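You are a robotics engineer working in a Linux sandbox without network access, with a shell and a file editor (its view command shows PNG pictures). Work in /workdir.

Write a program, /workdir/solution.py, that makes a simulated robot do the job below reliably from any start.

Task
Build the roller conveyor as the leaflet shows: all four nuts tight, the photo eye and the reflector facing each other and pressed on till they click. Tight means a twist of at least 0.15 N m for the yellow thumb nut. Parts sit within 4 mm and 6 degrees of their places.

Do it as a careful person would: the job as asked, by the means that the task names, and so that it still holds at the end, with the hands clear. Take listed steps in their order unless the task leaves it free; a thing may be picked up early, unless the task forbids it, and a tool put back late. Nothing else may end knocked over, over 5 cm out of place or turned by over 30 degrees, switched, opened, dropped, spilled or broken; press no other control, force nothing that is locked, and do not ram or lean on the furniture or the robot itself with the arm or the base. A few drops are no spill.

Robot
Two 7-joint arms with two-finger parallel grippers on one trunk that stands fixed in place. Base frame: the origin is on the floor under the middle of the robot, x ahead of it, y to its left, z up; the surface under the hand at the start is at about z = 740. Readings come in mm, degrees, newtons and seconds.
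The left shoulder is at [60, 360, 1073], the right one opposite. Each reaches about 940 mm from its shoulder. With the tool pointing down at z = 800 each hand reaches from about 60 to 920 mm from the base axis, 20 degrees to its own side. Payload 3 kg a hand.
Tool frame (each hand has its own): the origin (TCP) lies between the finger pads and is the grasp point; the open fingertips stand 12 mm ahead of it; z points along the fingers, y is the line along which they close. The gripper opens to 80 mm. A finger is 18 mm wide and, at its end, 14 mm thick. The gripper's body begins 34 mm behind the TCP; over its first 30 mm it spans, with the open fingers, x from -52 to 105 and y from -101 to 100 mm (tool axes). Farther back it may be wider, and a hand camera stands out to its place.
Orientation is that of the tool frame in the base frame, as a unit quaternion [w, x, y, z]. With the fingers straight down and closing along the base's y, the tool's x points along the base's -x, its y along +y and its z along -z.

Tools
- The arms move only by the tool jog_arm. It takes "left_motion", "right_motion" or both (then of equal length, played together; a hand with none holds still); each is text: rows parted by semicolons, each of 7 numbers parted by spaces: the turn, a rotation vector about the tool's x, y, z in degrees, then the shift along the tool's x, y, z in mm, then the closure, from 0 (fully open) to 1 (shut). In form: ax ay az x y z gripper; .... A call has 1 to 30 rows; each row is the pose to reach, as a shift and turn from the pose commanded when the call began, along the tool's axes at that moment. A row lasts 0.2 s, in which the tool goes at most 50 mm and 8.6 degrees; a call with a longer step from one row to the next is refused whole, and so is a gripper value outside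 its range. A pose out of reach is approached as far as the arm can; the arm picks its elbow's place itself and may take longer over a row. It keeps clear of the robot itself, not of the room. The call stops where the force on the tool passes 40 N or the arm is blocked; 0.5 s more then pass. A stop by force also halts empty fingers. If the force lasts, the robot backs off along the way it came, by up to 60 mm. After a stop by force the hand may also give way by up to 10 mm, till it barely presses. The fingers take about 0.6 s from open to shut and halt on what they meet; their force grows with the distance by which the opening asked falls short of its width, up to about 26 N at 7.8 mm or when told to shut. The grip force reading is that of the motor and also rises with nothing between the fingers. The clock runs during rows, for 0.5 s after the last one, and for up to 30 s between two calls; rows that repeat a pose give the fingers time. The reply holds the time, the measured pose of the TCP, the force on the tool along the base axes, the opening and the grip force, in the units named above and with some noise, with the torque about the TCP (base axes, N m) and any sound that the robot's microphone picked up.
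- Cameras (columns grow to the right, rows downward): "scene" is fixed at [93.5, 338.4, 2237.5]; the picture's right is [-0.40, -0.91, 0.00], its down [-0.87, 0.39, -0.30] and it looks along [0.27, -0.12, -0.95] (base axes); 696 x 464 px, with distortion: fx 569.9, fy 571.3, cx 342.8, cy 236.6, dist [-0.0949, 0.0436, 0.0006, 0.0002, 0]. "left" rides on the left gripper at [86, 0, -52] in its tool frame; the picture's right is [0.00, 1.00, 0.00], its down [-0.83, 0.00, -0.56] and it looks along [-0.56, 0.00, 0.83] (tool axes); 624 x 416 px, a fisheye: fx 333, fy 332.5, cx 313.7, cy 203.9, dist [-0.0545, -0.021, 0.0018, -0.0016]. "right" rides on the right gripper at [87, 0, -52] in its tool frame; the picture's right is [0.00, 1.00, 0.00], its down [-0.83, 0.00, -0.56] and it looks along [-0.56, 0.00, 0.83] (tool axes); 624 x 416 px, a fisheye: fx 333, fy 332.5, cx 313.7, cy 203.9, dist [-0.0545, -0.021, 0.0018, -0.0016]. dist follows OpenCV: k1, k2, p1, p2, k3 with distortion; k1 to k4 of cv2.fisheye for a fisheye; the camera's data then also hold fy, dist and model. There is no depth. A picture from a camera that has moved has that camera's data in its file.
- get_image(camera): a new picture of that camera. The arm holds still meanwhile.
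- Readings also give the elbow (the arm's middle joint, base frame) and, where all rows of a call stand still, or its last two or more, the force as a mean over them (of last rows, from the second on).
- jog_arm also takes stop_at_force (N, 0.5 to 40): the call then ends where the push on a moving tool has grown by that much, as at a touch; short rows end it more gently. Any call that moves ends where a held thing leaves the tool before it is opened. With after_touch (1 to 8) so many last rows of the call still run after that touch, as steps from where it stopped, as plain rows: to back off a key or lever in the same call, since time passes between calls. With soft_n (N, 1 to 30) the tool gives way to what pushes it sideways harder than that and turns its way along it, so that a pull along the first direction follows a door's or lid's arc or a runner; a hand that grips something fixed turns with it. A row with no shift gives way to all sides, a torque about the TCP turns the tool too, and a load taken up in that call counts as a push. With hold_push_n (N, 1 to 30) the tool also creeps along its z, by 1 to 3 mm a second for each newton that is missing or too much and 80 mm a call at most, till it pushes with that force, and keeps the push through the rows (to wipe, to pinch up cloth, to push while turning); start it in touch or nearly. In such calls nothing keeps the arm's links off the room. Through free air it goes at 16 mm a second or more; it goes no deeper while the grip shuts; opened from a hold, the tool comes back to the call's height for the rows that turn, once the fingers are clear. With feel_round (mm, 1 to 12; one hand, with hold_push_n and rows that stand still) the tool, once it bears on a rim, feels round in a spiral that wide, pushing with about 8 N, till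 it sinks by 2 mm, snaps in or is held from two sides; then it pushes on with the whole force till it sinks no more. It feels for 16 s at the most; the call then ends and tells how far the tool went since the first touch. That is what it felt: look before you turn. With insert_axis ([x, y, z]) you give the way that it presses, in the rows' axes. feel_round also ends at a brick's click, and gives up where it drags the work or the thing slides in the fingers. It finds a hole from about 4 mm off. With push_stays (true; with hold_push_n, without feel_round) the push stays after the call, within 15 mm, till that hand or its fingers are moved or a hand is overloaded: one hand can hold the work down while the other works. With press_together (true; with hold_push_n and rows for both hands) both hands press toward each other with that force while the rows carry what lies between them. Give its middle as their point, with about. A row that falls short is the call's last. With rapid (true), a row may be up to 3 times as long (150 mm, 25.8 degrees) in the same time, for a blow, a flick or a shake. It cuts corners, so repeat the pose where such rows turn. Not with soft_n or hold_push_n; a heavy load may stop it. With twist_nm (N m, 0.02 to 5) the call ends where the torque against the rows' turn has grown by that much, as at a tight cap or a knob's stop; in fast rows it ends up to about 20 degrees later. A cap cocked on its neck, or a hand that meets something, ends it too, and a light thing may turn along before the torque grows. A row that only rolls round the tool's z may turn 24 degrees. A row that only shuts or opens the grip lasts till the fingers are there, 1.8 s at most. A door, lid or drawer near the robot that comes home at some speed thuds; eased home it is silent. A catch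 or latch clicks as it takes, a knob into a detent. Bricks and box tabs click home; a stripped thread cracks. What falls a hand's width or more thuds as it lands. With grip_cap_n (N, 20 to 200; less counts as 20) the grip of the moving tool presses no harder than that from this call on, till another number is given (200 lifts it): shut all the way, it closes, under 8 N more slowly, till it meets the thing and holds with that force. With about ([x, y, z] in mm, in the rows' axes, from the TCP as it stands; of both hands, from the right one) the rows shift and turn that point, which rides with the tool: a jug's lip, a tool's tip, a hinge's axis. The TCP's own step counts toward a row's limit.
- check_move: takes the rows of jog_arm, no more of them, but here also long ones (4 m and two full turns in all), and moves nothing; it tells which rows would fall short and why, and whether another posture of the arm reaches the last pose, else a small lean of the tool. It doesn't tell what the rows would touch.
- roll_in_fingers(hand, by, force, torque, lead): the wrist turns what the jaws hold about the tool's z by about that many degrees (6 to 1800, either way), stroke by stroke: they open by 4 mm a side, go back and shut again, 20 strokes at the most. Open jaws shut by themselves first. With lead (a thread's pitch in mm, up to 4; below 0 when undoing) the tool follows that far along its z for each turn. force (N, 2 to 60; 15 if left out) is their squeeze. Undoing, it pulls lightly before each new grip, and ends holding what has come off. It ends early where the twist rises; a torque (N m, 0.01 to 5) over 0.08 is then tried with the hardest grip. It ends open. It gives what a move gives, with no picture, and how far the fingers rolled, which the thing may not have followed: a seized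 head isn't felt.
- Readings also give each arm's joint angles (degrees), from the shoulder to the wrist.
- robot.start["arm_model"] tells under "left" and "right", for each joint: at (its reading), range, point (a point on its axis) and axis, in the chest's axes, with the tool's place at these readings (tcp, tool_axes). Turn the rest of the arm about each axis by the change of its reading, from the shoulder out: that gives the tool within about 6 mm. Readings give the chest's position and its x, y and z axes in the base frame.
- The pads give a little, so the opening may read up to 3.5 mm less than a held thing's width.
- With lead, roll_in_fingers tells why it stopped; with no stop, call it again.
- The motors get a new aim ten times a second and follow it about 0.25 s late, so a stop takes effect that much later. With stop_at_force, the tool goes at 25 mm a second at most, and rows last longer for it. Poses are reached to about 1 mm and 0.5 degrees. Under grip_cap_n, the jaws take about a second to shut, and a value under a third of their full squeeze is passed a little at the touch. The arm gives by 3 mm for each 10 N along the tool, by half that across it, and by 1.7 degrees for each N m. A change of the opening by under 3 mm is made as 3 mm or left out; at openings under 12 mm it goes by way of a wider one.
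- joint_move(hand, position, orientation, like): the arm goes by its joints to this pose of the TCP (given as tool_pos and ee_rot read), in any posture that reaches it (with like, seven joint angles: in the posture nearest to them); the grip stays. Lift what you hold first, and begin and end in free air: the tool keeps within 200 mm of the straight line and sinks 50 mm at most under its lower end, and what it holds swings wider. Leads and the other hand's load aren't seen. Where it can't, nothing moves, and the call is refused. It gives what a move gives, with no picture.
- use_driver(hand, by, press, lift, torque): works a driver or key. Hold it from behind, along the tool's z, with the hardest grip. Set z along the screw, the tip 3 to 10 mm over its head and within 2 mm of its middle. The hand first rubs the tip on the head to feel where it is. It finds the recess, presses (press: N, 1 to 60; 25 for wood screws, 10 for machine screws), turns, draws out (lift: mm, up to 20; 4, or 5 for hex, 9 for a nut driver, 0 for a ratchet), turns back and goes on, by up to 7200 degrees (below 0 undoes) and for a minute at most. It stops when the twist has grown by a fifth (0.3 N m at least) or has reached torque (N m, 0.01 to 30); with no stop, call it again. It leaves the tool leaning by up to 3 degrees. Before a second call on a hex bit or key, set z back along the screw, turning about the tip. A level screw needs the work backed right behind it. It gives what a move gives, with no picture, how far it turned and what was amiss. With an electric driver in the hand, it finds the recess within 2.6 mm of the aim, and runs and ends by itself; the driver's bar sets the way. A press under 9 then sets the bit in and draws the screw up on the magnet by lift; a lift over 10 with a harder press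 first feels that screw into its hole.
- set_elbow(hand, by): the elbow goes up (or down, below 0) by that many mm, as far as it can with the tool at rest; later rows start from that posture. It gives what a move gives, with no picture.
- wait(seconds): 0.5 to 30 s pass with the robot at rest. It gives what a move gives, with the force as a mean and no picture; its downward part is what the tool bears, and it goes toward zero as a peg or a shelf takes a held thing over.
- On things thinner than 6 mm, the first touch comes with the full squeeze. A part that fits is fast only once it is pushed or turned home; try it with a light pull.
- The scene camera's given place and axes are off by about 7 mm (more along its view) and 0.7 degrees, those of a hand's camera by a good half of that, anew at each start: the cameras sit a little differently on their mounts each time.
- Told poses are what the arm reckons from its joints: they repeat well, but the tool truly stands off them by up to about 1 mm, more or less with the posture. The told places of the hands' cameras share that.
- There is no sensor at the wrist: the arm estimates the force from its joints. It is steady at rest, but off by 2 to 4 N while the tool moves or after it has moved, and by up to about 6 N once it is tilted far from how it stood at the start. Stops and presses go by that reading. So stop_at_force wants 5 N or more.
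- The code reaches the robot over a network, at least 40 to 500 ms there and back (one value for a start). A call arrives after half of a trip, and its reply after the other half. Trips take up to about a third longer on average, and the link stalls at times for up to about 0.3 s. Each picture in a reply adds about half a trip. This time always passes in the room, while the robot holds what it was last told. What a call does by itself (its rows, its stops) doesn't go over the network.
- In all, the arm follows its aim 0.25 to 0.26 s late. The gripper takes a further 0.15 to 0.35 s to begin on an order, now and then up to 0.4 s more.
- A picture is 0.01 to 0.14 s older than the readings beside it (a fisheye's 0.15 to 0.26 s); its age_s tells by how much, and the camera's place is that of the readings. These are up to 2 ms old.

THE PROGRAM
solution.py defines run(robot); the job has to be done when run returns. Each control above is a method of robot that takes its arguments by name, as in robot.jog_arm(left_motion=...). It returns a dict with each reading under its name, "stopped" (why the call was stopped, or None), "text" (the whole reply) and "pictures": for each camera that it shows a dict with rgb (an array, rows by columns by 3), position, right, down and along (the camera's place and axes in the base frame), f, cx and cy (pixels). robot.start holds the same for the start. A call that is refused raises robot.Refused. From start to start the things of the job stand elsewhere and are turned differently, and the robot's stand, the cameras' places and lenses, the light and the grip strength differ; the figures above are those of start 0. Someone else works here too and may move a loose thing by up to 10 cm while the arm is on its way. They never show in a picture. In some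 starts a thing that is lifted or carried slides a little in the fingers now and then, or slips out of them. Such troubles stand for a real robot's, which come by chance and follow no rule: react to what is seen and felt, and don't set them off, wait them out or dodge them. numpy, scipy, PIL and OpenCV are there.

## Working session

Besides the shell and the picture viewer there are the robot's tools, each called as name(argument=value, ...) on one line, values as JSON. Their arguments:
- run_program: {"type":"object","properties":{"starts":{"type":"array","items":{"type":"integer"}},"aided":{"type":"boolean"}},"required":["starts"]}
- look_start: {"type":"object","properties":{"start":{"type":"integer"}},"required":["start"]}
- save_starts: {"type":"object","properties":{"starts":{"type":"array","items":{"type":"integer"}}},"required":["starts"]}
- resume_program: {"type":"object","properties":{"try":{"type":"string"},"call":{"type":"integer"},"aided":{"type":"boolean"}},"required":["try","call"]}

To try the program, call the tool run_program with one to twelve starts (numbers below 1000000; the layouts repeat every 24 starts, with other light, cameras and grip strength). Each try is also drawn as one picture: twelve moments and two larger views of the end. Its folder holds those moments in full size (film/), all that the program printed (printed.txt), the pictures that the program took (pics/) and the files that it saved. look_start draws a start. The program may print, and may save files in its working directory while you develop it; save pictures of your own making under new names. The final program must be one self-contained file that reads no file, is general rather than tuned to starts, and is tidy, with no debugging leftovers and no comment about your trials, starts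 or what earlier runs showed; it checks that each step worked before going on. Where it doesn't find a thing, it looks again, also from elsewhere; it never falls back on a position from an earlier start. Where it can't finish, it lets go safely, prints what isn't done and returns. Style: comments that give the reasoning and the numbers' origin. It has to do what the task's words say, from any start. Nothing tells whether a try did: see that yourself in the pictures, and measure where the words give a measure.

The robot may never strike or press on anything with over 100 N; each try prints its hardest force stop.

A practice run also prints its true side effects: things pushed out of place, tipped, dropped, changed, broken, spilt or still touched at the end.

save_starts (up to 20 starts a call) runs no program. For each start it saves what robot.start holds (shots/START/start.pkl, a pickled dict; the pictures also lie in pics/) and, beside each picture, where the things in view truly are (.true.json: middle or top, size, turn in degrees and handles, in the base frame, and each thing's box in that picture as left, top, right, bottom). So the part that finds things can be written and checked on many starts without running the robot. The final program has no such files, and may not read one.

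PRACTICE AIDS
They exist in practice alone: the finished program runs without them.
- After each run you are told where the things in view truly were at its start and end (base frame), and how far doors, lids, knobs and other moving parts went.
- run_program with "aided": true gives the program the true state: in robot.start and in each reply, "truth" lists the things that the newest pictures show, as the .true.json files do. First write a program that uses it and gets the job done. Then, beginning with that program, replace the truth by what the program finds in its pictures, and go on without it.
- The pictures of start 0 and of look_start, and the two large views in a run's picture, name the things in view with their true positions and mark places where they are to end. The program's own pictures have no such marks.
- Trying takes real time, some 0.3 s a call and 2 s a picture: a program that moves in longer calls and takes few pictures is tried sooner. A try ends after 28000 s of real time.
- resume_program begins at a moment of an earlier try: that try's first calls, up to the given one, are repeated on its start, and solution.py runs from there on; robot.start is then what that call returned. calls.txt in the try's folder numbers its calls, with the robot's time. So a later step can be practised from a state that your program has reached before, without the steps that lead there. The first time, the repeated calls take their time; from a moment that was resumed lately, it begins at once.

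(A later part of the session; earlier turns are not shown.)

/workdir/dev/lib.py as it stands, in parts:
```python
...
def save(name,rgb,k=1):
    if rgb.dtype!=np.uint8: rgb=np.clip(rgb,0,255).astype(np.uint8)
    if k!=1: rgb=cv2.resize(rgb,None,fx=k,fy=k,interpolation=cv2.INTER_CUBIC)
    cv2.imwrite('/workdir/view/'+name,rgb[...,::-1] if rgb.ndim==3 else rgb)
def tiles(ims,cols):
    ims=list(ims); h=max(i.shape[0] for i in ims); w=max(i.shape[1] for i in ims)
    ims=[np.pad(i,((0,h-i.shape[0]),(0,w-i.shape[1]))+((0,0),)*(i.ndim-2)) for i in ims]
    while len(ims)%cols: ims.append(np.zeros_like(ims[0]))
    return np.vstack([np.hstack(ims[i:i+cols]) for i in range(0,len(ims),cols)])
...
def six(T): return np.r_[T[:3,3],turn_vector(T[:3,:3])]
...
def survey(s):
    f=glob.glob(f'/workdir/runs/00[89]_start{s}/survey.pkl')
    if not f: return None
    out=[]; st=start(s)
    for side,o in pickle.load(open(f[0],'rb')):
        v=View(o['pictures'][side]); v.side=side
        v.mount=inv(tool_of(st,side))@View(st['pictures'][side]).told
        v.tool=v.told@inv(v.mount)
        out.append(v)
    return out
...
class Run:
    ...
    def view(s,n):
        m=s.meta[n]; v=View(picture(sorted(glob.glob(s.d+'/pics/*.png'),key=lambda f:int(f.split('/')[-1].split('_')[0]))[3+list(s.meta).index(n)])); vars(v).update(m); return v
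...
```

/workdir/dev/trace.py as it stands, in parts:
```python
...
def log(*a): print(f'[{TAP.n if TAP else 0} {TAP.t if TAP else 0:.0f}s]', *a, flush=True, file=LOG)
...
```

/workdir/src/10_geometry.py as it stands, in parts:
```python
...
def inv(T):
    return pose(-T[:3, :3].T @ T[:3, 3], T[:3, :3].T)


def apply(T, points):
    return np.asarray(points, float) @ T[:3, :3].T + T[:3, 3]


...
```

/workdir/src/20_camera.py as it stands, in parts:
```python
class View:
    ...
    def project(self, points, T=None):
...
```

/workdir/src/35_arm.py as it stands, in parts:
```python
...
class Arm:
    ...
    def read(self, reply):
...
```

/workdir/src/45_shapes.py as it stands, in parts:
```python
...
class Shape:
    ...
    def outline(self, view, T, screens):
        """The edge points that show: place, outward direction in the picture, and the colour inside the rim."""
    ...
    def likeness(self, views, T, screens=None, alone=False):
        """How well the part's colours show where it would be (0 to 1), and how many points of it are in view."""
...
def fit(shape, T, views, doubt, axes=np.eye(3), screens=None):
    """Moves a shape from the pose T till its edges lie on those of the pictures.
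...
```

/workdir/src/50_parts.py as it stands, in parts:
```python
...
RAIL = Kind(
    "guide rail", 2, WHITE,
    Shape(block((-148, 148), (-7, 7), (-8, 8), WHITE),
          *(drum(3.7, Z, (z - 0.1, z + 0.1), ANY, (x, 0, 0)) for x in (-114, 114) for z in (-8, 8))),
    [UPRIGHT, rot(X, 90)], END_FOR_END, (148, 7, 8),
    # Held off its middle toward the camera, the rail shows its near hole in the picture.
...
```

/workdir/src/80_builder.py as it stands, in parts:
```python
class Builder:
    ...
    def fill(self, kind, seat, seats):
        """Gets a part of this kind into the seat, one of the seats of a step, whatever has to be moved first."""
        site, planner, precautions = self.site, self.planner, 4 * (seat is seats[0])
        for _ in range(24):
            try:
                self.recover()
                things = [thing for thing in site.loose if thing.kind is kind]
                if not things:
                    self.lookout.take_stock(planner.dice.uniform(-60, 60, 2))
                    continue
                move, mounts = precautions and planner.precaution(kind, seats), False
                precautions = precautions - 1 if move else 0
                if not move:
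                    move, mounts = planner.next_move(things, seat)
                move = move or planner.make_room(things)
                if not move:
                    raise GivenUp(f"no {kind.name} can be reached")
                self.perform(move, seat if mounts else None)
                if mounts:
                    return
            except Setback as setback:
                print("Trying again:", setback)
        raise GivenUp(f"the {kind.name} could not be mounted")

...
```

```bash
cd /workdir; cat > dev/lg.py <<'EOF'
import sys,re,glob
# lg.py RUN FROM TO : compact log
d=sorted(glob.glob(f'/workdir/runs/*start{sys.argv[1]}'))[-1] if '_' not in sys.argv[1] else '/workdir/runs/'+sys.argv[1]
a,b=(int(x) for x in (sys.argv[2:4] or (0,99999))); n=0
for l in open(d+'/log.txt'):
    m=re.match(r'\[(\d+) \d+s\]',l)
    if m: n=int(m[1]); l=f'{n}'+l[m.end():]
    if not a<=n<=b or '  found' in l and n<140 or 'refit tray' in l or '! j' in l and 'heard' not in l: continue
    l=re.sub(r'stopped in row \d+ \(\w+ hand\): |; the commanded.*?(?=heard|$)|\(the readings.*|the \w+ arm was stopped: | cpu \d+','',l.rstrip())
    print(re.sub(r' +',' ',l).replace('[ ','[').replace('Trying again','RETRY')[:140])
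EOF
for s in 37 38 39 40 41 42 43 44 45 46 47 48; do echo "== $s"; python dev/lg.py $s | awk '/PICK.*nut.*,834\)/{exit} {print}' | grep -v -e " load" -e " insert True" -e " seat " -e calib -e bench -e refit | grep -v "PICK.*cost [0-2]\..*" | head -14; done
```

```text
== 37
113 missing {}
313 PUSH right grey roller (816,-498,751) [-4.5 26.6 0. ] lean 10 cost 2.4
393 PUSH left guide rail (537,58,748) [-39. -1.8 0. ] lean 22 cost 3.5
426 LOAD UNSEEN [0. 0. 0.] [0. 0. 0.]
RETRY: the guide rail is not in the fingers as it should be
426 put down at (485,5,748)
== 38
114 missing {}
348 PUSH right guide rail (486,71,748) [-38.8 -4.4 0. ] lean 22 cost 3.2
== 39
117 missing {}
157 put down at (576,336,751)
171 GIVEN UP no blue roller can be reached
357 PUSH right guide rail (550,19,748) [-67.9 4.5 0. ] lean 20 cost 3.7
== 40
114 missing {}
344 PUSH left thumb nut (738,17,748) [0.1 27. 0. ] lean 14 cost 3.6
371 put down at (510,225,748)
RETRY: the held thing left the tool
404 found guide rail (427,-31,748) 88 up [0. 0. 1.] 0.99
404 missing {}
419 frame not registered
432 PUSH right guide rail (509,-27,748) [1.2 -173. 0. ] lean 20 cost 7.1
442 gone guide rail (508,-27,748)
RETRY: the guide rail does not lie as it did
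450 found guide rail (510,-27,748) 90 up [0. 0. 1.] 0.98
450 missing {}
450 PUSH right guide rail (510,-27,748) [0.8 -103. 0. ] lean 10 cost 8.1
464 PUSH left guide rail (509,-125,748) [0.5 -68. 0. ] lean 22 cost 5.1
== 41
114 missing {}
RETRY: the held thing left the tool
265 found grey roller (697,210,751) 20 up [0. 0. 1.] 0.90
265 missing {}
== 42
116 missing {}
223 insert False [-0. 0.2 13. ] F [-2.1 0.3 -0.7] stop
326 PICK left grey roller (808,185,751) -> (714,105,802) lean 8 cost 3.8
388 PUSH left guide rail (574,-74,748) [-26.9 -2.6 0. ] lean 30 cost 3.7
== 43
115 missing {}
156 put down at (456,91,751)
169 PICK right blue roller (623,-546,751) -> (830,-359,751) lean 45 cost 4.7
182 put down at (830,-359,751)
357 PUSH left grey roller (701,163,751) [52.9 2.3 0. ] lean 10 cost 3.2
431 PUSH left guide rail (530,-19,748) [-39. -0.2 0. ] lean 14 cost 1.7
== 44
112 missing {}
148 gone reflector (422,-370,752)
173 found reflector (422,-370,752) -94 up [-0. 1. 0.] 0.96
173 missing {}
302 PICK right grey roller (597,-273,759) -> (565,105,802) lean 8 cost 3.0
368 LOAD UNSEEN [0. 0. 0.] [0. 0. 0.]
RETRY: the guide rail is not in the fingers as it should be
368 put down at (385,-105,748)
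399 LOAD UNSEEN [0. 0. 0.] [0. 0. 0.]
RETRY: the guide rail is not in the fingers as it should be
399 put down at (385,15,748)
== 45
112 missing {}
120 gone grey roller (634,153,751)
149 missing {'grey roller': 1}
152 missing {'grey roller': 1}
157 found grey roller (695,27,763) 90 up [-0. -0. 1.] 0.59
157 missing {}
157 PUSH right blue roller (618,-242,751) [-102.6 -9.5 0. ] lean 10 cost 3.7
171 gone grey roller (439,-189,751)
175 missing {'grey roller': 1}
178 missing {'grey roller': 1}
181 missing {'grey roller': 1}
184 missing {'grey roller': 1}
187 missing {'grey roller': 1}
190 found grey roller (676,-144,759) 91 up [0. 0. 1.] 0.68
== 46
114 missing {'reflector': 1}
285 PICK left grey roller (669,234,759) -> (616,-310,751) lean 30 cost 6.2
299 put down at (616,-310,751)
340 PUSH left grey roller (500,66,751) [-9.1 202.8 0. ] lean 14 cost 5.0
413 PUSH left guide rail (462,112,748) [-15. 0.1 0. ] lean 0 cost 1.6
444 LOAD UNSEEN [0. 0. 0.] [0. 0. 0.]
RETRY: the guide rail is not in the fingers as it should be
444 put down at (435,5,748)
== 47
110 missing {'tray': 1}
RETRY: the held thing left the tool
130 missing {'tray': 1}
159 PICK right blue roller (702,-454,751) -> (565,-62,802) lean 15 cost 3.3
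RETRY: the left fingers met something on their way down
RETRY: the left fingers met something on their way down
366 PICK left grey roller (569,301,759) -> (565,204,802) lean 15 cost 3.3
RETRY: the left fingers met something on their way down
381 PICK left grey roller (569,301,759) -> (565,204,802) lean 15 cost 3.7
RETRY: the left fingers met something on their way down
396 PICK left grey roller (570,301,759) -> (565,204,802) lean 15 cost 4.9
RETRY: the left fingers met something on their way down
411 PICK left grey roller (570,301,759) -> (565,204,802) lean 15 cost 5.7
RETRY: the left fingers met something on their way down
== 48
116 missing {}
316 PUSH right grey roller (596,-151,759) [39. 1. 0.] lean 0 cost 2.7
384 PUSH right guide rail (436,60,748) [-52.9 2.4 0. ] lean 14 cost 2.8Traceback (most recent call last):
  File "/workdir/dev/lg.py", line 10, in <module>
    print(re.sub(r' +',' ',l).replace('[ ','[').replace('Trying again','RETRY')[:140])
    ~~~~~^^^^^^^^^^^^^^^^^^^^^^^^^^^^^^^^^^^^^^^^^^^^^^^^^^^^^^^^^^^^^^^^^^^^^^^^^^^^^
BrokenPipeError: [Errno 32] Broken pipe
Traceback (most recent call last):
  File "/workdir/dev/lg.py", line 10, in <module>
    print(re.sub(r' +',' ',l).replace('[ ','[').replace('Trying again','RETRY')[:140])
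    ~~~~~^^^^^^^^^^^^^^^^^^^^^^^^^^^^^^^^^^^^^^^^^^^^^^^^^^^^^^^^^^^^^^^^^^^^^^^^^^^^^
BrokenPipeError: [Errno 32] Broken pipe
Traceback (most recent call last):
  File "/workdir/dev/lg.py", line 10, in <module>
    print(re.sub(r' +',' ',l).replace('[ ','[').replace('Trying again','RETRY')[:140])
    ~~~~~^^^^^^^^^^^^^^^^^^^^^^^^^^^^^^^^^^^^^^^^^^^^^^^^^^^^^^^^^^^^^^^^^^^^^^^^^^^^^
BrokenPipeError: [Errno 32] Broken pipe
Traceback (most recent call last):
  File "/workdir/dev/lg.py", line 10, in <module>
    print(re.sub(r' +',' ',l).replace('[ ','[').replace('Trying again','RETRY')[:140])
    ~~~~~^^^^^^^^^^^^^^^^^^^^^^^^^^^^^^^^^^^^^^^^^^^^^^^^^^^^^^^^^^^^^^^^^^^^^^^^^^^^^
BrokenPipeError: [Errno 32] Broken pipe
Traceback (most recent call last):
  File "/workdir/dev/lg.py", line 10, in <module>
    print(re.sub(r' +',' ',l).replace('[ ','[').replace('Trying again','RETRY')[:140])
    ~~~~~^^^^^^^^^^^^^^^^^^^^^^^^^^^^^^^^^^^^^^^^^^^^^^^^^^^^^^^^^^^^^^^^^^^^^^^^^^^^^
BrokenPipeError: [Errno 32] Broken pipe
Traceback (most recent call last):
  File "/workdir/dev/lg.py", line 10, in <module>
    print(re.sub(r' +',' ',l).replace('[ ','[').replace('Trying again','RETRY')[:140])
    ~~~~~^^^^^^^^^^^^^^^^^^^^^^^^^^^^^^^^^^^^^^^^^^^^^^^^^^^^^^^^^^^^^^^^^^^^^^^^^^^^^
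BrokenPipeError: [Errno 32] Broken pipe
Traceback (most recent call last):
  File "/workdir/dev/lg.py", line 10, in <module>
    print(re.sub(r' +',' ',l).replace('[ ','[').replace('Trying again','RETRY')[:140])
    ~~~~~^^^^^^^^^^^^^^^^^^^^^^^^^^^^^^^^^^^^^^^^^^^^^^^^^^^^^^^^^^^^^^^^^^^^^^^^^^^^^
BrokenPipeError: [Errno 32] Broken pipe
```

```bash
cd /workdir; cat > dev/q.py <<'EOF'
exec(open('/workdir/dev/lib.py').read())
ims=[]
for s,n in ((37,426),(44,368),(44,399),(46,444)):
    R=Run(f'025_start{s}'); v=R.view(n); T=v.tool@v.grip; sh=RAIL.shape
    fits=[fit(sh,T,[v],[sl,.4,sl,.2,tu,.3],v.tool[:3,:3]) for sl,tu in ((.8,.7),(4,6))]
    print(s,six(v.grip),[(six(inv(T)@F),round(s_,2),sh.likeness([v],F)) for F,s_ in fits])
    im=v.rgb.copy(); p,_,c=sh.outline(v,fits[0][0],None)
    for q in v.project(apply(fits[0][0],p)): cv2.circle(im,(int(q[0]),int(q[1])),1,(255,0,255),-1)
    ims.append(im)
save('a.png',tiles(ims,2))
EOF
python dev/q.py; for s in 37 38 39 40 41 42 43 44 45 46 47 48; do python dev/lg.py $s 2>/dev/null| grep -B3 "heard: thud" | grep -e PICK -e thud -e "put down" | sed "s/^/$s /"; done | head -40
```

```text
37 [-38.32   0.     9.06   0.   180.     0.  ] [(array([ 0.58,  0.28, -0.22, -0.01,  0.02,  0.06]), 0.76, (0.26689897016086406, 113)), (array([-6.63,  0.33, -0.73, -0.01,  1.86, -0.17]), 0.61, (0.27297143699947446, 113))]
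44 [-38.37  -0.     8.84   0.   180.     0.  ] [(array([ 0.56, -0.16, -0.31,  0.01,  0.05, -0.1 ]), 0.77, (0.29515281031754914, 110)), (array([ 0.75, -0.2 , -1.08,  0.01,  0.14, -0.1 ]), 0.79, (0.3054835760751657, 113))]
44 [-38.13   0.     8.44   0.   180.     0.  ] [(array([ 0.46, -0.07, -0.46,  0.  , -0.07,  0.12]), 0.77, (0.2954514468935406, 110)), (array([ 0.61, -0.07, -1.29,  0.  ,  0.09,  0.15]), 0.78, (0.3057584662023371, 113))]
46 [-38.58   0.     9.45   0.   180.     0.  ] [(array([-0.37,  0.13, -0.29, -0.  , -0.08,  0.05]), 0.76, (0.2798992997714291, 107)), (array([-3.06,  0.15, -0.75, -0.  ,  0.19,  0.04]), 0.63, (0.2799054613267934, 108))]
38 3189 put down at (748,-202,748)
38 3205 PICK right thumb nut (748,-202,748) -> (666,-43,834) lean 0 cost 9.0
38 3217 ! jog_arm the held thing left the toolheard: thud
38 5274 put down at (526,309,748)
38 5292 PICK left thumb nut (526,309,748) -> (563,185,834) lean 0 cost 7.0
38 5306 ! joint_move stopped (left hand): the held thing left the toolheard: thud
48 2314 put down at (790,-276,748)
48 2317 ! joint_move stopped (right hand): the held thing left the toolheard: thud
```

View /workdir/view/a.png

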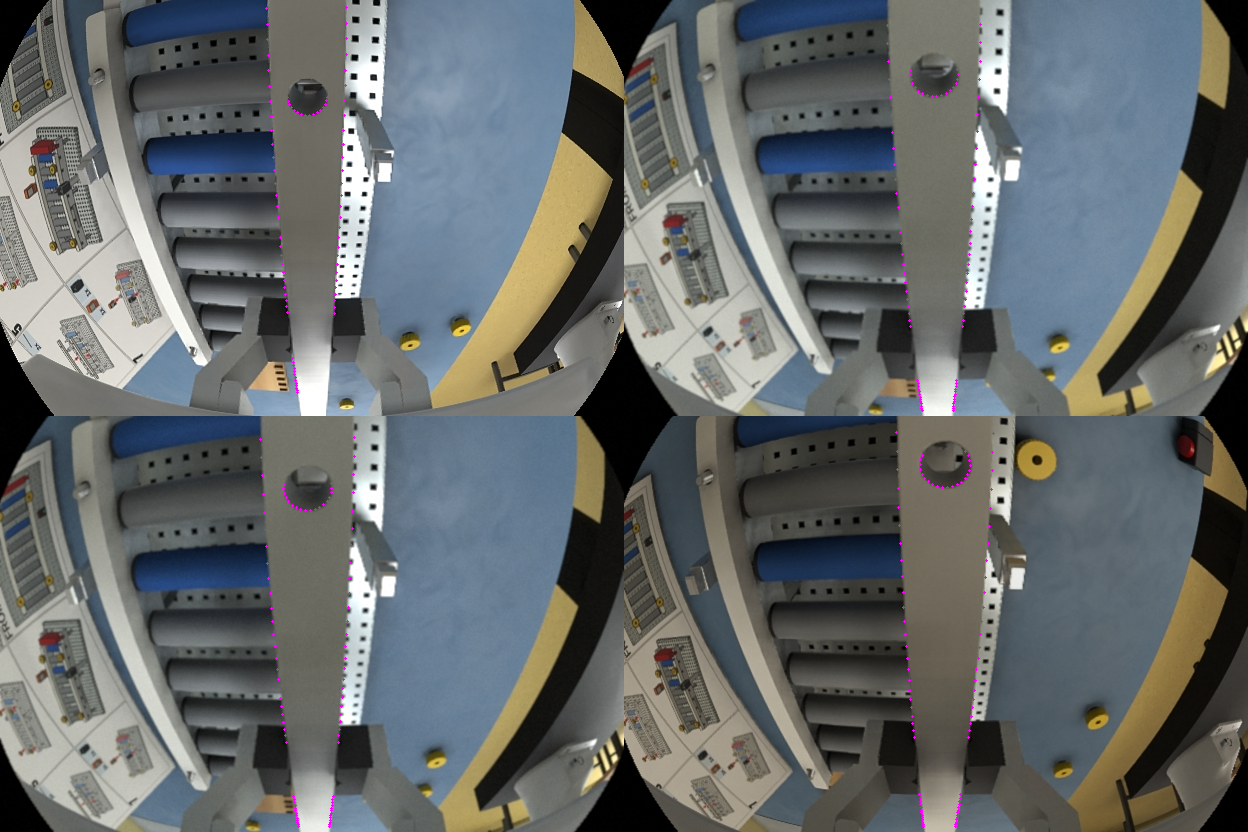

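```bash
cd /workdir; wc -l src/*.py dev/*.py; cat src/10_geometry.py src/15_sizes.py src/35_arm.py
```

```text
    86 src/10_geometry.py
    13 src/15_sizes.py
   113 src/20_camera.py
   106 src/25_solids.py
    72 src/30_kin.py
   120 src/35_arm.py
   117 src/40_plate.py
   190 src/45_shapes.py
   114 src/50_parts.py
   160 src/55_search.py
   289 src/60_planner.py
    54 src/65_pilot.py
   208 src/70_lookout.py
   240 src/80_builder.py
    27 dev/aims.py
    48 dev/base.py
     7 dev/build.py
    21 dev/c1.py
    33 dev/c2.py
    41 dev/calib.py
    54 dev/cam.py
    18 dev/d1.py
    16 dev/e1.py
    30 dev/e2.py
    46 dev/g1.py
    10 dev/lg.py
    85 dev/lib.py
    15 dev/m1.py
     6 dev/m2.py
    10 dev/m3.py
    22 dev/m4.py
    25 dev/m5.py
    13 dev/mont.py
    38 dev/mv.py
    46 dev/p1.py
    21 dev/p2.py
    10 dev/q.py
    36 dev/reg.py
     3 dev/sub.py
    35 dev/survey_prog.py
     6 dev/t1.py
    39 dev/t10.py
    15 dev/t11.py
    16 dev/t12.py
    18 dev/t13.py
    23 dev/t14.py
    16 dev/t15.py
     8 dev/t2.py
    12 dev/t3.py
    21 dev/t4.py
    17 dev/t5.py
     9 dev/t6.py
    23 dev/t7.py
     7 dev/t8.py
    11 dev/t9.py
    13 dev/tk.py
    15 dev/top.py
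   102 dev/trace.py
     7 dev/truth.py
     8 dev/v1.py
  2984 total
from collections import namedtuple
from contextlib import contextmanager
from functools import cache, cached_property
from itertools import product

import numpy as np
import cv2
from scipy import ndimage
from scipy.optimize import least_squares
from scipy.spatial.transform import Rotation

X, Y, Z = np.eye(3)
CORNERS = np.array(list(product((-1, 1), repeat=3)))


def rot(axis, degrees):
    return Rotation.from_rotvec(np.asarray(axis, float) * np.radians(degrees)).as_matrix()


def turn_vector(R):
    return np.degrees(Rotation.from_matrix(R).as_rotvec())


def pose(p=(0, 0, 0), R=None):
    T = np.eye(4)
    T[:3, 3] = p
    if R is not None:
        T[:3, :3] = R
    return T


def nudge(v):
    """The pose of a shift v[:3] (mm) with a rotation vector v[3:] (degrees)."""
    return pose(v[:3], rot(v[3:6], 1))


def inv(T):
    return pose(-T[:3, :3].T @ T[:3, 3], T[:3, :3].T)


def apply(T, points):
    return np.asarray(points, float) @ T[:3, :3].T + T[:3, 3]


def shifted(T, d):
    return pose(T[:3, 3] + d, T[:3, :3])


def raised(T, level):
    return shifted(T, max(level - T[2, 3], 0) * Z)


def apart(A, B):
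    """How far two poses lie apart, in mm and in degrees."""
    return norm(A[:3, 3] - B[:3, 3]), norm(turn_vector(A[:3, :3] @ B[:3, :3].T))


def heading(v):
    return np.degrees(np.arctan2(v[1], v[0]))


def wrap(degrees, period=360):
    return (degrees + period / 2) % period - period / 2


def norm(v):
    return np.linalg.norm(v, axis=-1)


def hand_down(yaw=0.0, pitch=0.0):
    """Fingers down with the camera looking toward `yaw`; `pitch` swings the fingers that way too."""
    return rot(Z, yaw) @ rot(Y, -pitch) @ np.diag([-1.0, 1.0, -1.0])


def lean(T):
    """How many degrees the fingers of a hand pose (or of many) are off straight down."""
    return np.degrees(np.arccos(np.clip(-T[..., 2, 2], -1, 1)))


def level_frame(T):
    """Upright axes at a thing, with x along whichever of its own axes lies flattest."""
    return pose(T[:3, 3], rot(Z, heading(T[:3, 0] if abs(T[2, 0]) < 0.8 else T[:3, 2])))


def unit(v):
    return v / np.maximum(norm(v), 1e-9)[..., None]
BENCH = 740.0           # height of the bench top, as the task gives it

# The frame, measured from close pictures. Its origin is the middle of the plate's hole grid,
# x runs across the conveyor (away from the robot), y along it (to the left), z up.
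PITCH = 12.7                                    # the plate has 15 x 28 square holes at half an inch
HOLE_X, HOLE_Y = (np.arange(15) - 7) * PITCH, (np.arange(28) - 13.5) * PITCH
PLATE_LEVEL = 11.3                              # of the holes above the bench
BAR_X, BAR_TOP, AXLE = 52.0, 58.7, 50.7         # the two side bars, 12 thick, and the rollers' height
SLOT_Y = 150.0 - 38.0 * np.arange(8)            # roller slots, from the left
STOP_Y, STOP_SEAT = -150.0, 36.6                # the end stop's slot, and its underside when seated
STUD_Y, STUD_TOP = (131.0, -97.0), 81.2
POST_X, POST_Y, POST_SEAT, POST_TOP = 85.0, -40.0, 64.7, 73.0
LEAFLET_LEAN = 28.3                             # degrees back from upright
class Setback(Exception):
    """A step did not go as planned; a fresh look and another try may mend it."""


class GivenUp(Exception):
    """A step cannot be done, so the later ones must not be begun."""


class Arm:
    """One arm with its hand and camera. Poses are in the base frame, less this arm's own bias."""

    def __init__(self, robot, side):
        start = robot.start
        self.robot, self.side = robot, side
        self.kin = Kinematics(start["arm_model"][side], pose(start["chest position"], np.array(start["chest axes"]).T))
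        self.bias = np.zeros(3)
        self.closure = 0.0
        self.bench = None               # the bench's colour in this hand's camera
        self.load = self.grip = None    # the thing in the fingers, and its pose in the tool frame
        self.read(start)
        self.aim = self.T.copy()        # the commanded pose, from which the robot counts its rows
        self.told_mount = inv(self.T) @ View(start["pictures"][side]).told
        self.mount = self.told_mount.copy()

    def read(self, reply):
        w, x, y, z = reply[self.side + "_ee_rot"]
        self.T = pose(np.add(reply[self.side + "_tool_pos"], self.bias), Rotation.from_quat([x, y, z, w]).as_matrix())
        self.q = np.array(reply[self.side + "_joint angles"], float)
        self.force = np.array(reply[self.side + "_ft_force"], float)
        self.width = float(reply[self.side + "_width"])
        self.heard = " ".join(line for line in reply["text"].split("\n") if line.startswith("heard"))
        self.reply = reply
        return reply["stopped"]

    def play(self, rows, **options):
        text = "; ".join(" ".join(f"{v:.3f}" for v in row) for row in rows)
        return self.read(self.robot.jog_arm(**{self.side + "_motion": text}, **options))

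    def glide(self, T, speed=100.0, **options):
        """A straight move at `speed` mm/s, where a degree counts as 4 mm; returns why it stopped, if it did."""
        while True:
            step = inv(self.aim) @ T
            whole = np.r_[turn_vector(step[:3, :3]), step[:3, 3]]
            n = int(max(norm(whole[3:]), 4 * norm(whole[:3])) / (0.2 * speed)) + 1
            rows = [np.r_[whole * k / n, self.closure] for k in range(1, min(n, 30) + 1)]
            stopped = self.play(rows, **options)
            self.aim = self.aim @ nudge(np.r_[rows[-1][3:6], rows[-1][:3]])
            if stopped:
                self.resync()
            if stopped or n <= 30:
                return stopped

    def resync(self):
        """After a call that ended where it chose, the robot counts its rows from about where it stands."""
        turned = norm(turn_vector(self.T[:3, :3] @ self.aim[:3, :3].T)) > 1
        self.aim = pose(self.T[:3, 3], (self.T if turned else self.aim)[:3, :3])

    def move(self, T, speed=100.0, **options):
        stopped = self.glide(T, speed, **options)
        if stopped:
            raise Setback(f"the {self.side} arm was stopped: {stopped}")

    def settle(self, T, tolerance):
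        """Goes to T so that the fingers or their load stand within the tolerance, as seen from above.

        Each move ends off by some tenths of a mm, mostly by chance: so it corrects by a part and goes anew."""
        points = apply(self.grip, self.load.kind.corners) if self.load else 10 * CORNERS
        offset = np.zeros(6)
        for attempt in range(8):
            self.move(pose(T[:3, 3] + offset[:3] + attempt % 2 * Z, rot(offset[3:], 1) @ T[:3, :3]), 50)
            if norm((apply(T, points) - apply(self.T, points))[:, :2]).max() < tolerance + 0.04 * attempt:
                break
            offset = 0.6 * (offset + np.r_[(T - self.T)[:3, 3], turn_vector(T[:3, :3] @ self.T[:3, :3].T)])

    def lower(self, level, force, speed=15.0):
        """Straight down to the height `level`, or till it bears with the force; returns why it stopped, if it did."""
        return self.glide(shifted(self.aim, (level - self.aim[2, 3]) * Z), speed, stop_at_force=force)

    def turned(self, degrees):
        return self.aim @ pose(R=rot(Z, degrees))

    def roll(self, degrees):
        """Runs a nut down its thread (M6, so a pitch of 1 mm), stroke by stroke. It ends with the fingers open."""
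        stopped = self.read(self.robot.roll_in_fingers(hand=self.side, by=degrees, force=15, torque=0.25, lead=1.0))
        self.resync()
        self.closure = 1 - self.width / 80
        return stopped

    def twist(self):
        """The torque about the vertical, as a mean: single readings scatter by 0.07 N m."""
        return np.mean([self.robot.wait(seconds=0.5)[self.side + "_moment"][2] for _ in range(8)])

    def swing(self, T, q):
        """Through free air by the joints, into the posture q."""
        x, y, z, w = Rotation.from_matrix(T[:3, :3]).as_quat()
        try:
            stopped = self.read(self.robot.joint_move(hand=self.side, position=(T[:3, 3] - self.bias).tolist(),
                                                      orientation=[w, x, y, z], like=np.asarray(q).tolist()))
        except self.robot.Refused:
            return self.move(T, 150)
        self.aim = T.copy()
        if stopped:
            self.resync()
            raise Setback(f"the {self.side} arm was stopped: {stopped}")

    def fingers(self, opening):
        self.closure = 1 - opening / 80
        self.play([np.r_[np.zeros(6), self.closure]] * 2)

    def look(self):
        self.read(self.robot.wait(seconds=0.5))     # a picture is up to 0.26 s old, and has to show the hand at rest
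        view = View(self.robot.get_image(camera=self.side)["pictures"][self.side])
        view.tool = shifted(view.told @ inv(self.told_mount), self.bias)
        view.T = view.tool @ self.mount
        view.opening, view.bench = self.width, self.bench
        return view

    def body(self):
        """The hand with what it holds, in the tool frame."""
        return hand_boxes(self.width) + (self.load.kind.shape.boxes.moved(self.grip) if self.load else Boxes())
```

```bash
cd /workdir; cat src/80_builder.py
```

```text
class Builder:
    """Takes the parts to their seats in the leaflet's order, and checks each before the next."""

    def __init__(self, robot):
        self.site = Site()
        self.arms = [Arm(robot, side) for side in ("left", "right")]
        self.planner = Planner(self.site, self.arms)
        self.pilot = Pilot(self.site, self.arms)
        self.lookout = Lookout(self.site, self.arms, self.planner, self.pilot)

    def close_in(self, move, hand, opening):
        """Brings the hand over its pose at a thing, with two looks on the way. Returns that pose, corrected."""
        arm, thing, planned, views = move.arm, move.thing, move.thing.T, []
        self.pilot.travel(arm, shifted(hand, 110 * Z))
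        arm.fingers(opening)
        for height, reach in ((110, 130), (40, 45)):
            if views:
                arm.move(shifted(thing.T @ inv(planned) @ hand, height * Z))
            views.append(arm.look())
            self.lookout.refresh(views, hand[:3, 3], reach + thing.boxes().gap(hand[:3, 3]))
            shift, turn = apart(thing.T @ inv(planned) @ hand, hand)
            if thing not in self.site.loose or shift > 10 or turn > 10:
                raise Setback(f"the {thing.kind.name} does not lie as it did")
        return thing.T @ inv(planned) @ hand

    @staticmethod
    def descend(arm, hand, room):
        """The last stretch down beside a thing: as exact as the room asks, and ended by a light touch."""
        arm.settle(shifted(hand, 25 * Z), np.clip(room / 3, 0.4, 1.0))
        if arm.lower(hand[2, 3], 8, 20) and arm.T[2, 3] > hand[2, 3] + 1.5:
            arm.move(shifted(arm.aim, 30 * Z))
            raise Setback(f"the {arm.side} fingers met something on their way down")

    def widest(self, thing, hand, width, least, most):
        """The opening that leaves the fingers as much room to the part as to its neighbours, and that room."""
        obstacles, openings = self.site.obstacles(thing), np.arange(width + least, min(width + most, 80) + 1, 1.0)
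        rooms = [min(hand_boxes(o).clearance(hand[None], obstacles, 12.0)[0], (o - width) / 2) for o in openings]
        return openings[np.argmax(rooms)], max(rooms)

    def pick(self, move):
        arm, thing = move.arm, move.thing
        grip = inv(move.take) @ thing.T
        opening, _ = self.widest(thing, move.take, move.width, 4, 22)
        hand = self.close_in(move, move.take, opening)
        better, room = self.widest(thing, hand, move.width, 4, 22)
        if room < 0.7:
            raise Setback(f"there is no room for the fingers at the {thing.kind.name}")
        if abs(better - opening) >= 3:          # the gripper makes no smaller steps
            arm.fingers(better)
        self.descend(arm, hand, room)
        arm.fingers(0)
        if not -3 < arm.width - move.width < 2:
            width = arm.width
            arm.fingers(max(better, width + 4))
            raise Setback(f"the fingers closed to {width} mm and not on the {thing.kind.name}")
        arm.load, arm.grip = thing, shifted(grip, (inv(arm.T) @ thing.T - grip)[:3, 3] * (1, 0, 1))
        arm.move(shifted(arm.aim, 20 * Z), 50)

    def release(self, arm):
        """Opens the fingers as far as there is room, and draws them off along their pads."""
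        opening, _ = self.widest(arm.load, arm.T, arm.width + 1, 2.5, 12)
        arm.load = None
        arm.fingers(opening)
        across = arm.aim[:3, 1]
        arm.move(shifted(arm.aim, 15 * unit(Z - across[2] * across)), 40)
        arm.move(shifted(arm.aim, 45 * Z))

    def put_down(self, arm, target):
        """Sets the load on the bench by touch, and looks how it has come to lie."""
        thing = arm.load
        self.pilot.travel(arm, shifted(target @ inv(arm.grip), 45 * Z))
        seen = self.lookout.sight_load(arm, arm.look())
        hand = target @ inv(arm.grip)
        arm.move(shifted(hand, 40 * Z), 50)
        arm.lower(hand[2, 3] - 2, 6)
        if seen and arm.T[2, 3] > hand[2, 3] + 5 and thing.misses < 6:
            arm.move(shifted(arm.aim, 30 * Z))
            raise Setback(f"something lies where the {thing.kind.name} was to go")
        thing.T = target
        self.release(arm)
        self.lookout.refresh([arm.look()], target[:3, 3], 10)

    def push(self, move):
        """Slides a thing along the bench with the shut fingers."""
        arm, thing = move.arm, move.thing
        start = self.close_in(move, move.start, 0)
        stroke = start[:3, :3] @ move.start[:3, :3].T @ move.stroke
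        path = np.array([shifted(start, share * stroke) for share in np.linspace(0, 1, 9)])
        room = hand_boxes(0).clearance(path, self.site.obstacles(thing), 3.0).min()
        if room < 0.3:
            raise Setback(f"there is no room to push the {thing.kind.name}")
        self.descend(arm, start, room)
        stopped = arm.glide(shifted(arm.aim, stroke), 20, stop_at_force=10)
        way = unit(stroke)
        thing.T = shifted(thing.T, max((arm.T - start)[:3, 3] @ way - 3, 0) * way)
        arm.move(shifted(arm.aim, -2 * way + 2 * Z), 20)
        arm.move(shifted(arm.aim, 90 * Z))
        self.lookout.refresh([arm.look()], thing.T[:3, 3], 90)
        if stopped:
            raise Setback(f"the {thing.kind.name} does not slide freely")

    def mount(self, arm, target, seat):
        """Lowers the held part into its seat, with the frame and the part sighted in one picture."""
        site, thing, kind = self.site, arm.load, arm.load.kind
        place, plate = inv(site.plate) @ target, site.plate
        self.pilot.travel(arm, shifted(target @ inv(arm.grip), (kind.rise + 45) * Z))
        # The picture leaves most doubt along the hand's x, which is near its line of sight.
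        for aside in ((0, 0), (0, 0), (1, 0), (-1, 0), (0, 0.8), (0, -0.8), (2, 0), (-2, 0)):
            view = arm.look()
            plate = self.lookout.sight_frame(view, plate)
            if not self.lookout.sight_load(arm, view):
                raise Setback(f"the {kind.name} is not in the fingers as it should be")
            hand = plate @ place @ inv(arm.grip)
            hand = shifted(hand, level_frame(hand)[:3, :2] @ aside)
            arm.settle(shifted(hand, kind.rise * Z), 0.35)
            if self.thread(arm, hand) if kind is NUT else self.insert(arm, hand):
                break
            arm.move(shifted(arm.aim, kind.rise * Z), 30)
            arm.move(shifted(hand, (kind.rise + 45) * Z))
        else:
            raise Setback(f"the {kind.name} does not go into its seat")
        tight = kind is not NUT or self.tighten(arm)
        thing.T = site.plate @ seat
        site.loose.remove(thing)
        site.mounted.append(thing)
        self.release(arm)
        if not self.lookout.check_seat(thing, [arm.look()]):
            raise Setback(f"the {kind.name} does not sit in its place")
        if not tight:
            raise GivenUp("a nut does not get tight")

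    @staticmethod
    def insert(arm, hand):
        """Goes down till the part bears, and tells whether it is home: deep enough, or a sensor by its click."""
        kind = arm.load.kind
        arm.lower(hand[2, 3] - kind.push / 3, kind.push, 10)        # the arm gives 3 mm for 10 N
        if kind not in SENSORS:
            return arm.T[2, 3] < hand[2, 3] + 2.5
        for force in (20, 26):
            if "snap" not in arm.heard and arm.T[2, 3] < hand[2, 3] + 5:
                arm.lower(arm.aim[2, 3] - force / 3, force, 8)
        return "snap" in arm.heard

    @staticmethod
    def thread(arm, hand):
        """Sets the nut on its stud and gives it a quarter turn. It has caught if it then resists a light pull."""
        arm.lower(hand[2, 3], NUT.push, 10)
        arm.glide(arm.turned(90), 200, hold_push_n=4)
        arm.resync()
        return bool(arm.glide(shifted(arm.aim, 4 * Z), 8, stop_at_force=6))

    @staticmethod
    def tighten(arm):
        """Runs the nut down its six turns, gives it a firm last turn and measures the twist that it holds."""
        for call in range(8):
            stopped = arm.roll(1800 if call < 2 else 400)
            if arm.width < 5:
                return False
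            if stopped or call >= 2:
                # The roll's own stop goes by a noisy reading and may leave less than the 0.15 N m asked.
                opening = arm.width
                arm.move(arm.turned(-15))
                arm.fingers(0)
                arm.move(arm.turned(15), 30)
                held = arm.twist()
                arm.fingers(opening)
                if held - arm.twist() > 0.2:
                    return True
        return False

    def recover(self):
        """Puts down what a hand still holds after a setback, and looks for the things that have gone."""
        for arm in self.arms:
            if arm.load and arm.width < 5:
                arm.load.T = arm.T
                self.site.strike_off(arm.load)
                arm.load = None
            if arm.load:
                with self.attempt(arm.load):
                    self.put_down(arm, self.planner.resting_place(arm))
        while self.site.doubts:
            self.lookout.review(self.site.doubts.pop())
        self.lookout.search()

    @contextmanager
    def attempt(self, thing):
        """Notes a setback against the thing and the place where it was."""
        spot = thing.T[:3, 3]
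        try:
            yield
        except Setback:
            thing.misses += 1
            self.site.doubts = [spot]
            raise

    def perform(self, move, seat=None):
        with self.attempt(move.thing):
            if isinstance(move, Push):
                return self.push(move)
            self.pick(move)
            if seat is None:
                self.put_down(move.arm, move.target)
            else:
                self.mount(move.arm, move.target, seat)

    def fill(self, kind, seat, seats):
        """Gets a part of this kind into the seat, one of the seats of a step, whatever has to be moved first."""
        site, planner, precautions = self.site, self.planner, 4 * (seat is seats[0])
        for _ in range(24):
            try:
                self.recover()
                things = [thing for thing in site.loose if thing.kind is kind]
                if not things:
                    self.lookout.take_stock(planner.dice.uniform(-60, 60, 2))
                    continue
                move, mounts = precautions and planner.precaution(kind, seats), False
                precautions = precautions - 1 if move else 0
                if not move:
                    move, mounts = planner.next_move(things, seat)
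                move = move or planner.make_room(things)
                if not move:
                    raise GivenUp(f"no {kind.name} can be reached")
                self.perform(move, seat if mounts else None)
                if mounts:
                    return
            except Setback as setback:
                print("Trying again:", setback)
        raise GivenUp(f"the {kind.name} could not be mounted")

    def build(self):
        steps = self.lookout.take_bearings()
        self.lookout.take_stock()
        for kind, seats in steps:
            for seat in seats:
                self.fill(kind, seat, seats)
        self.pilot.park(*self.arms)


def run(robot):
    Builder(robot).build()
```

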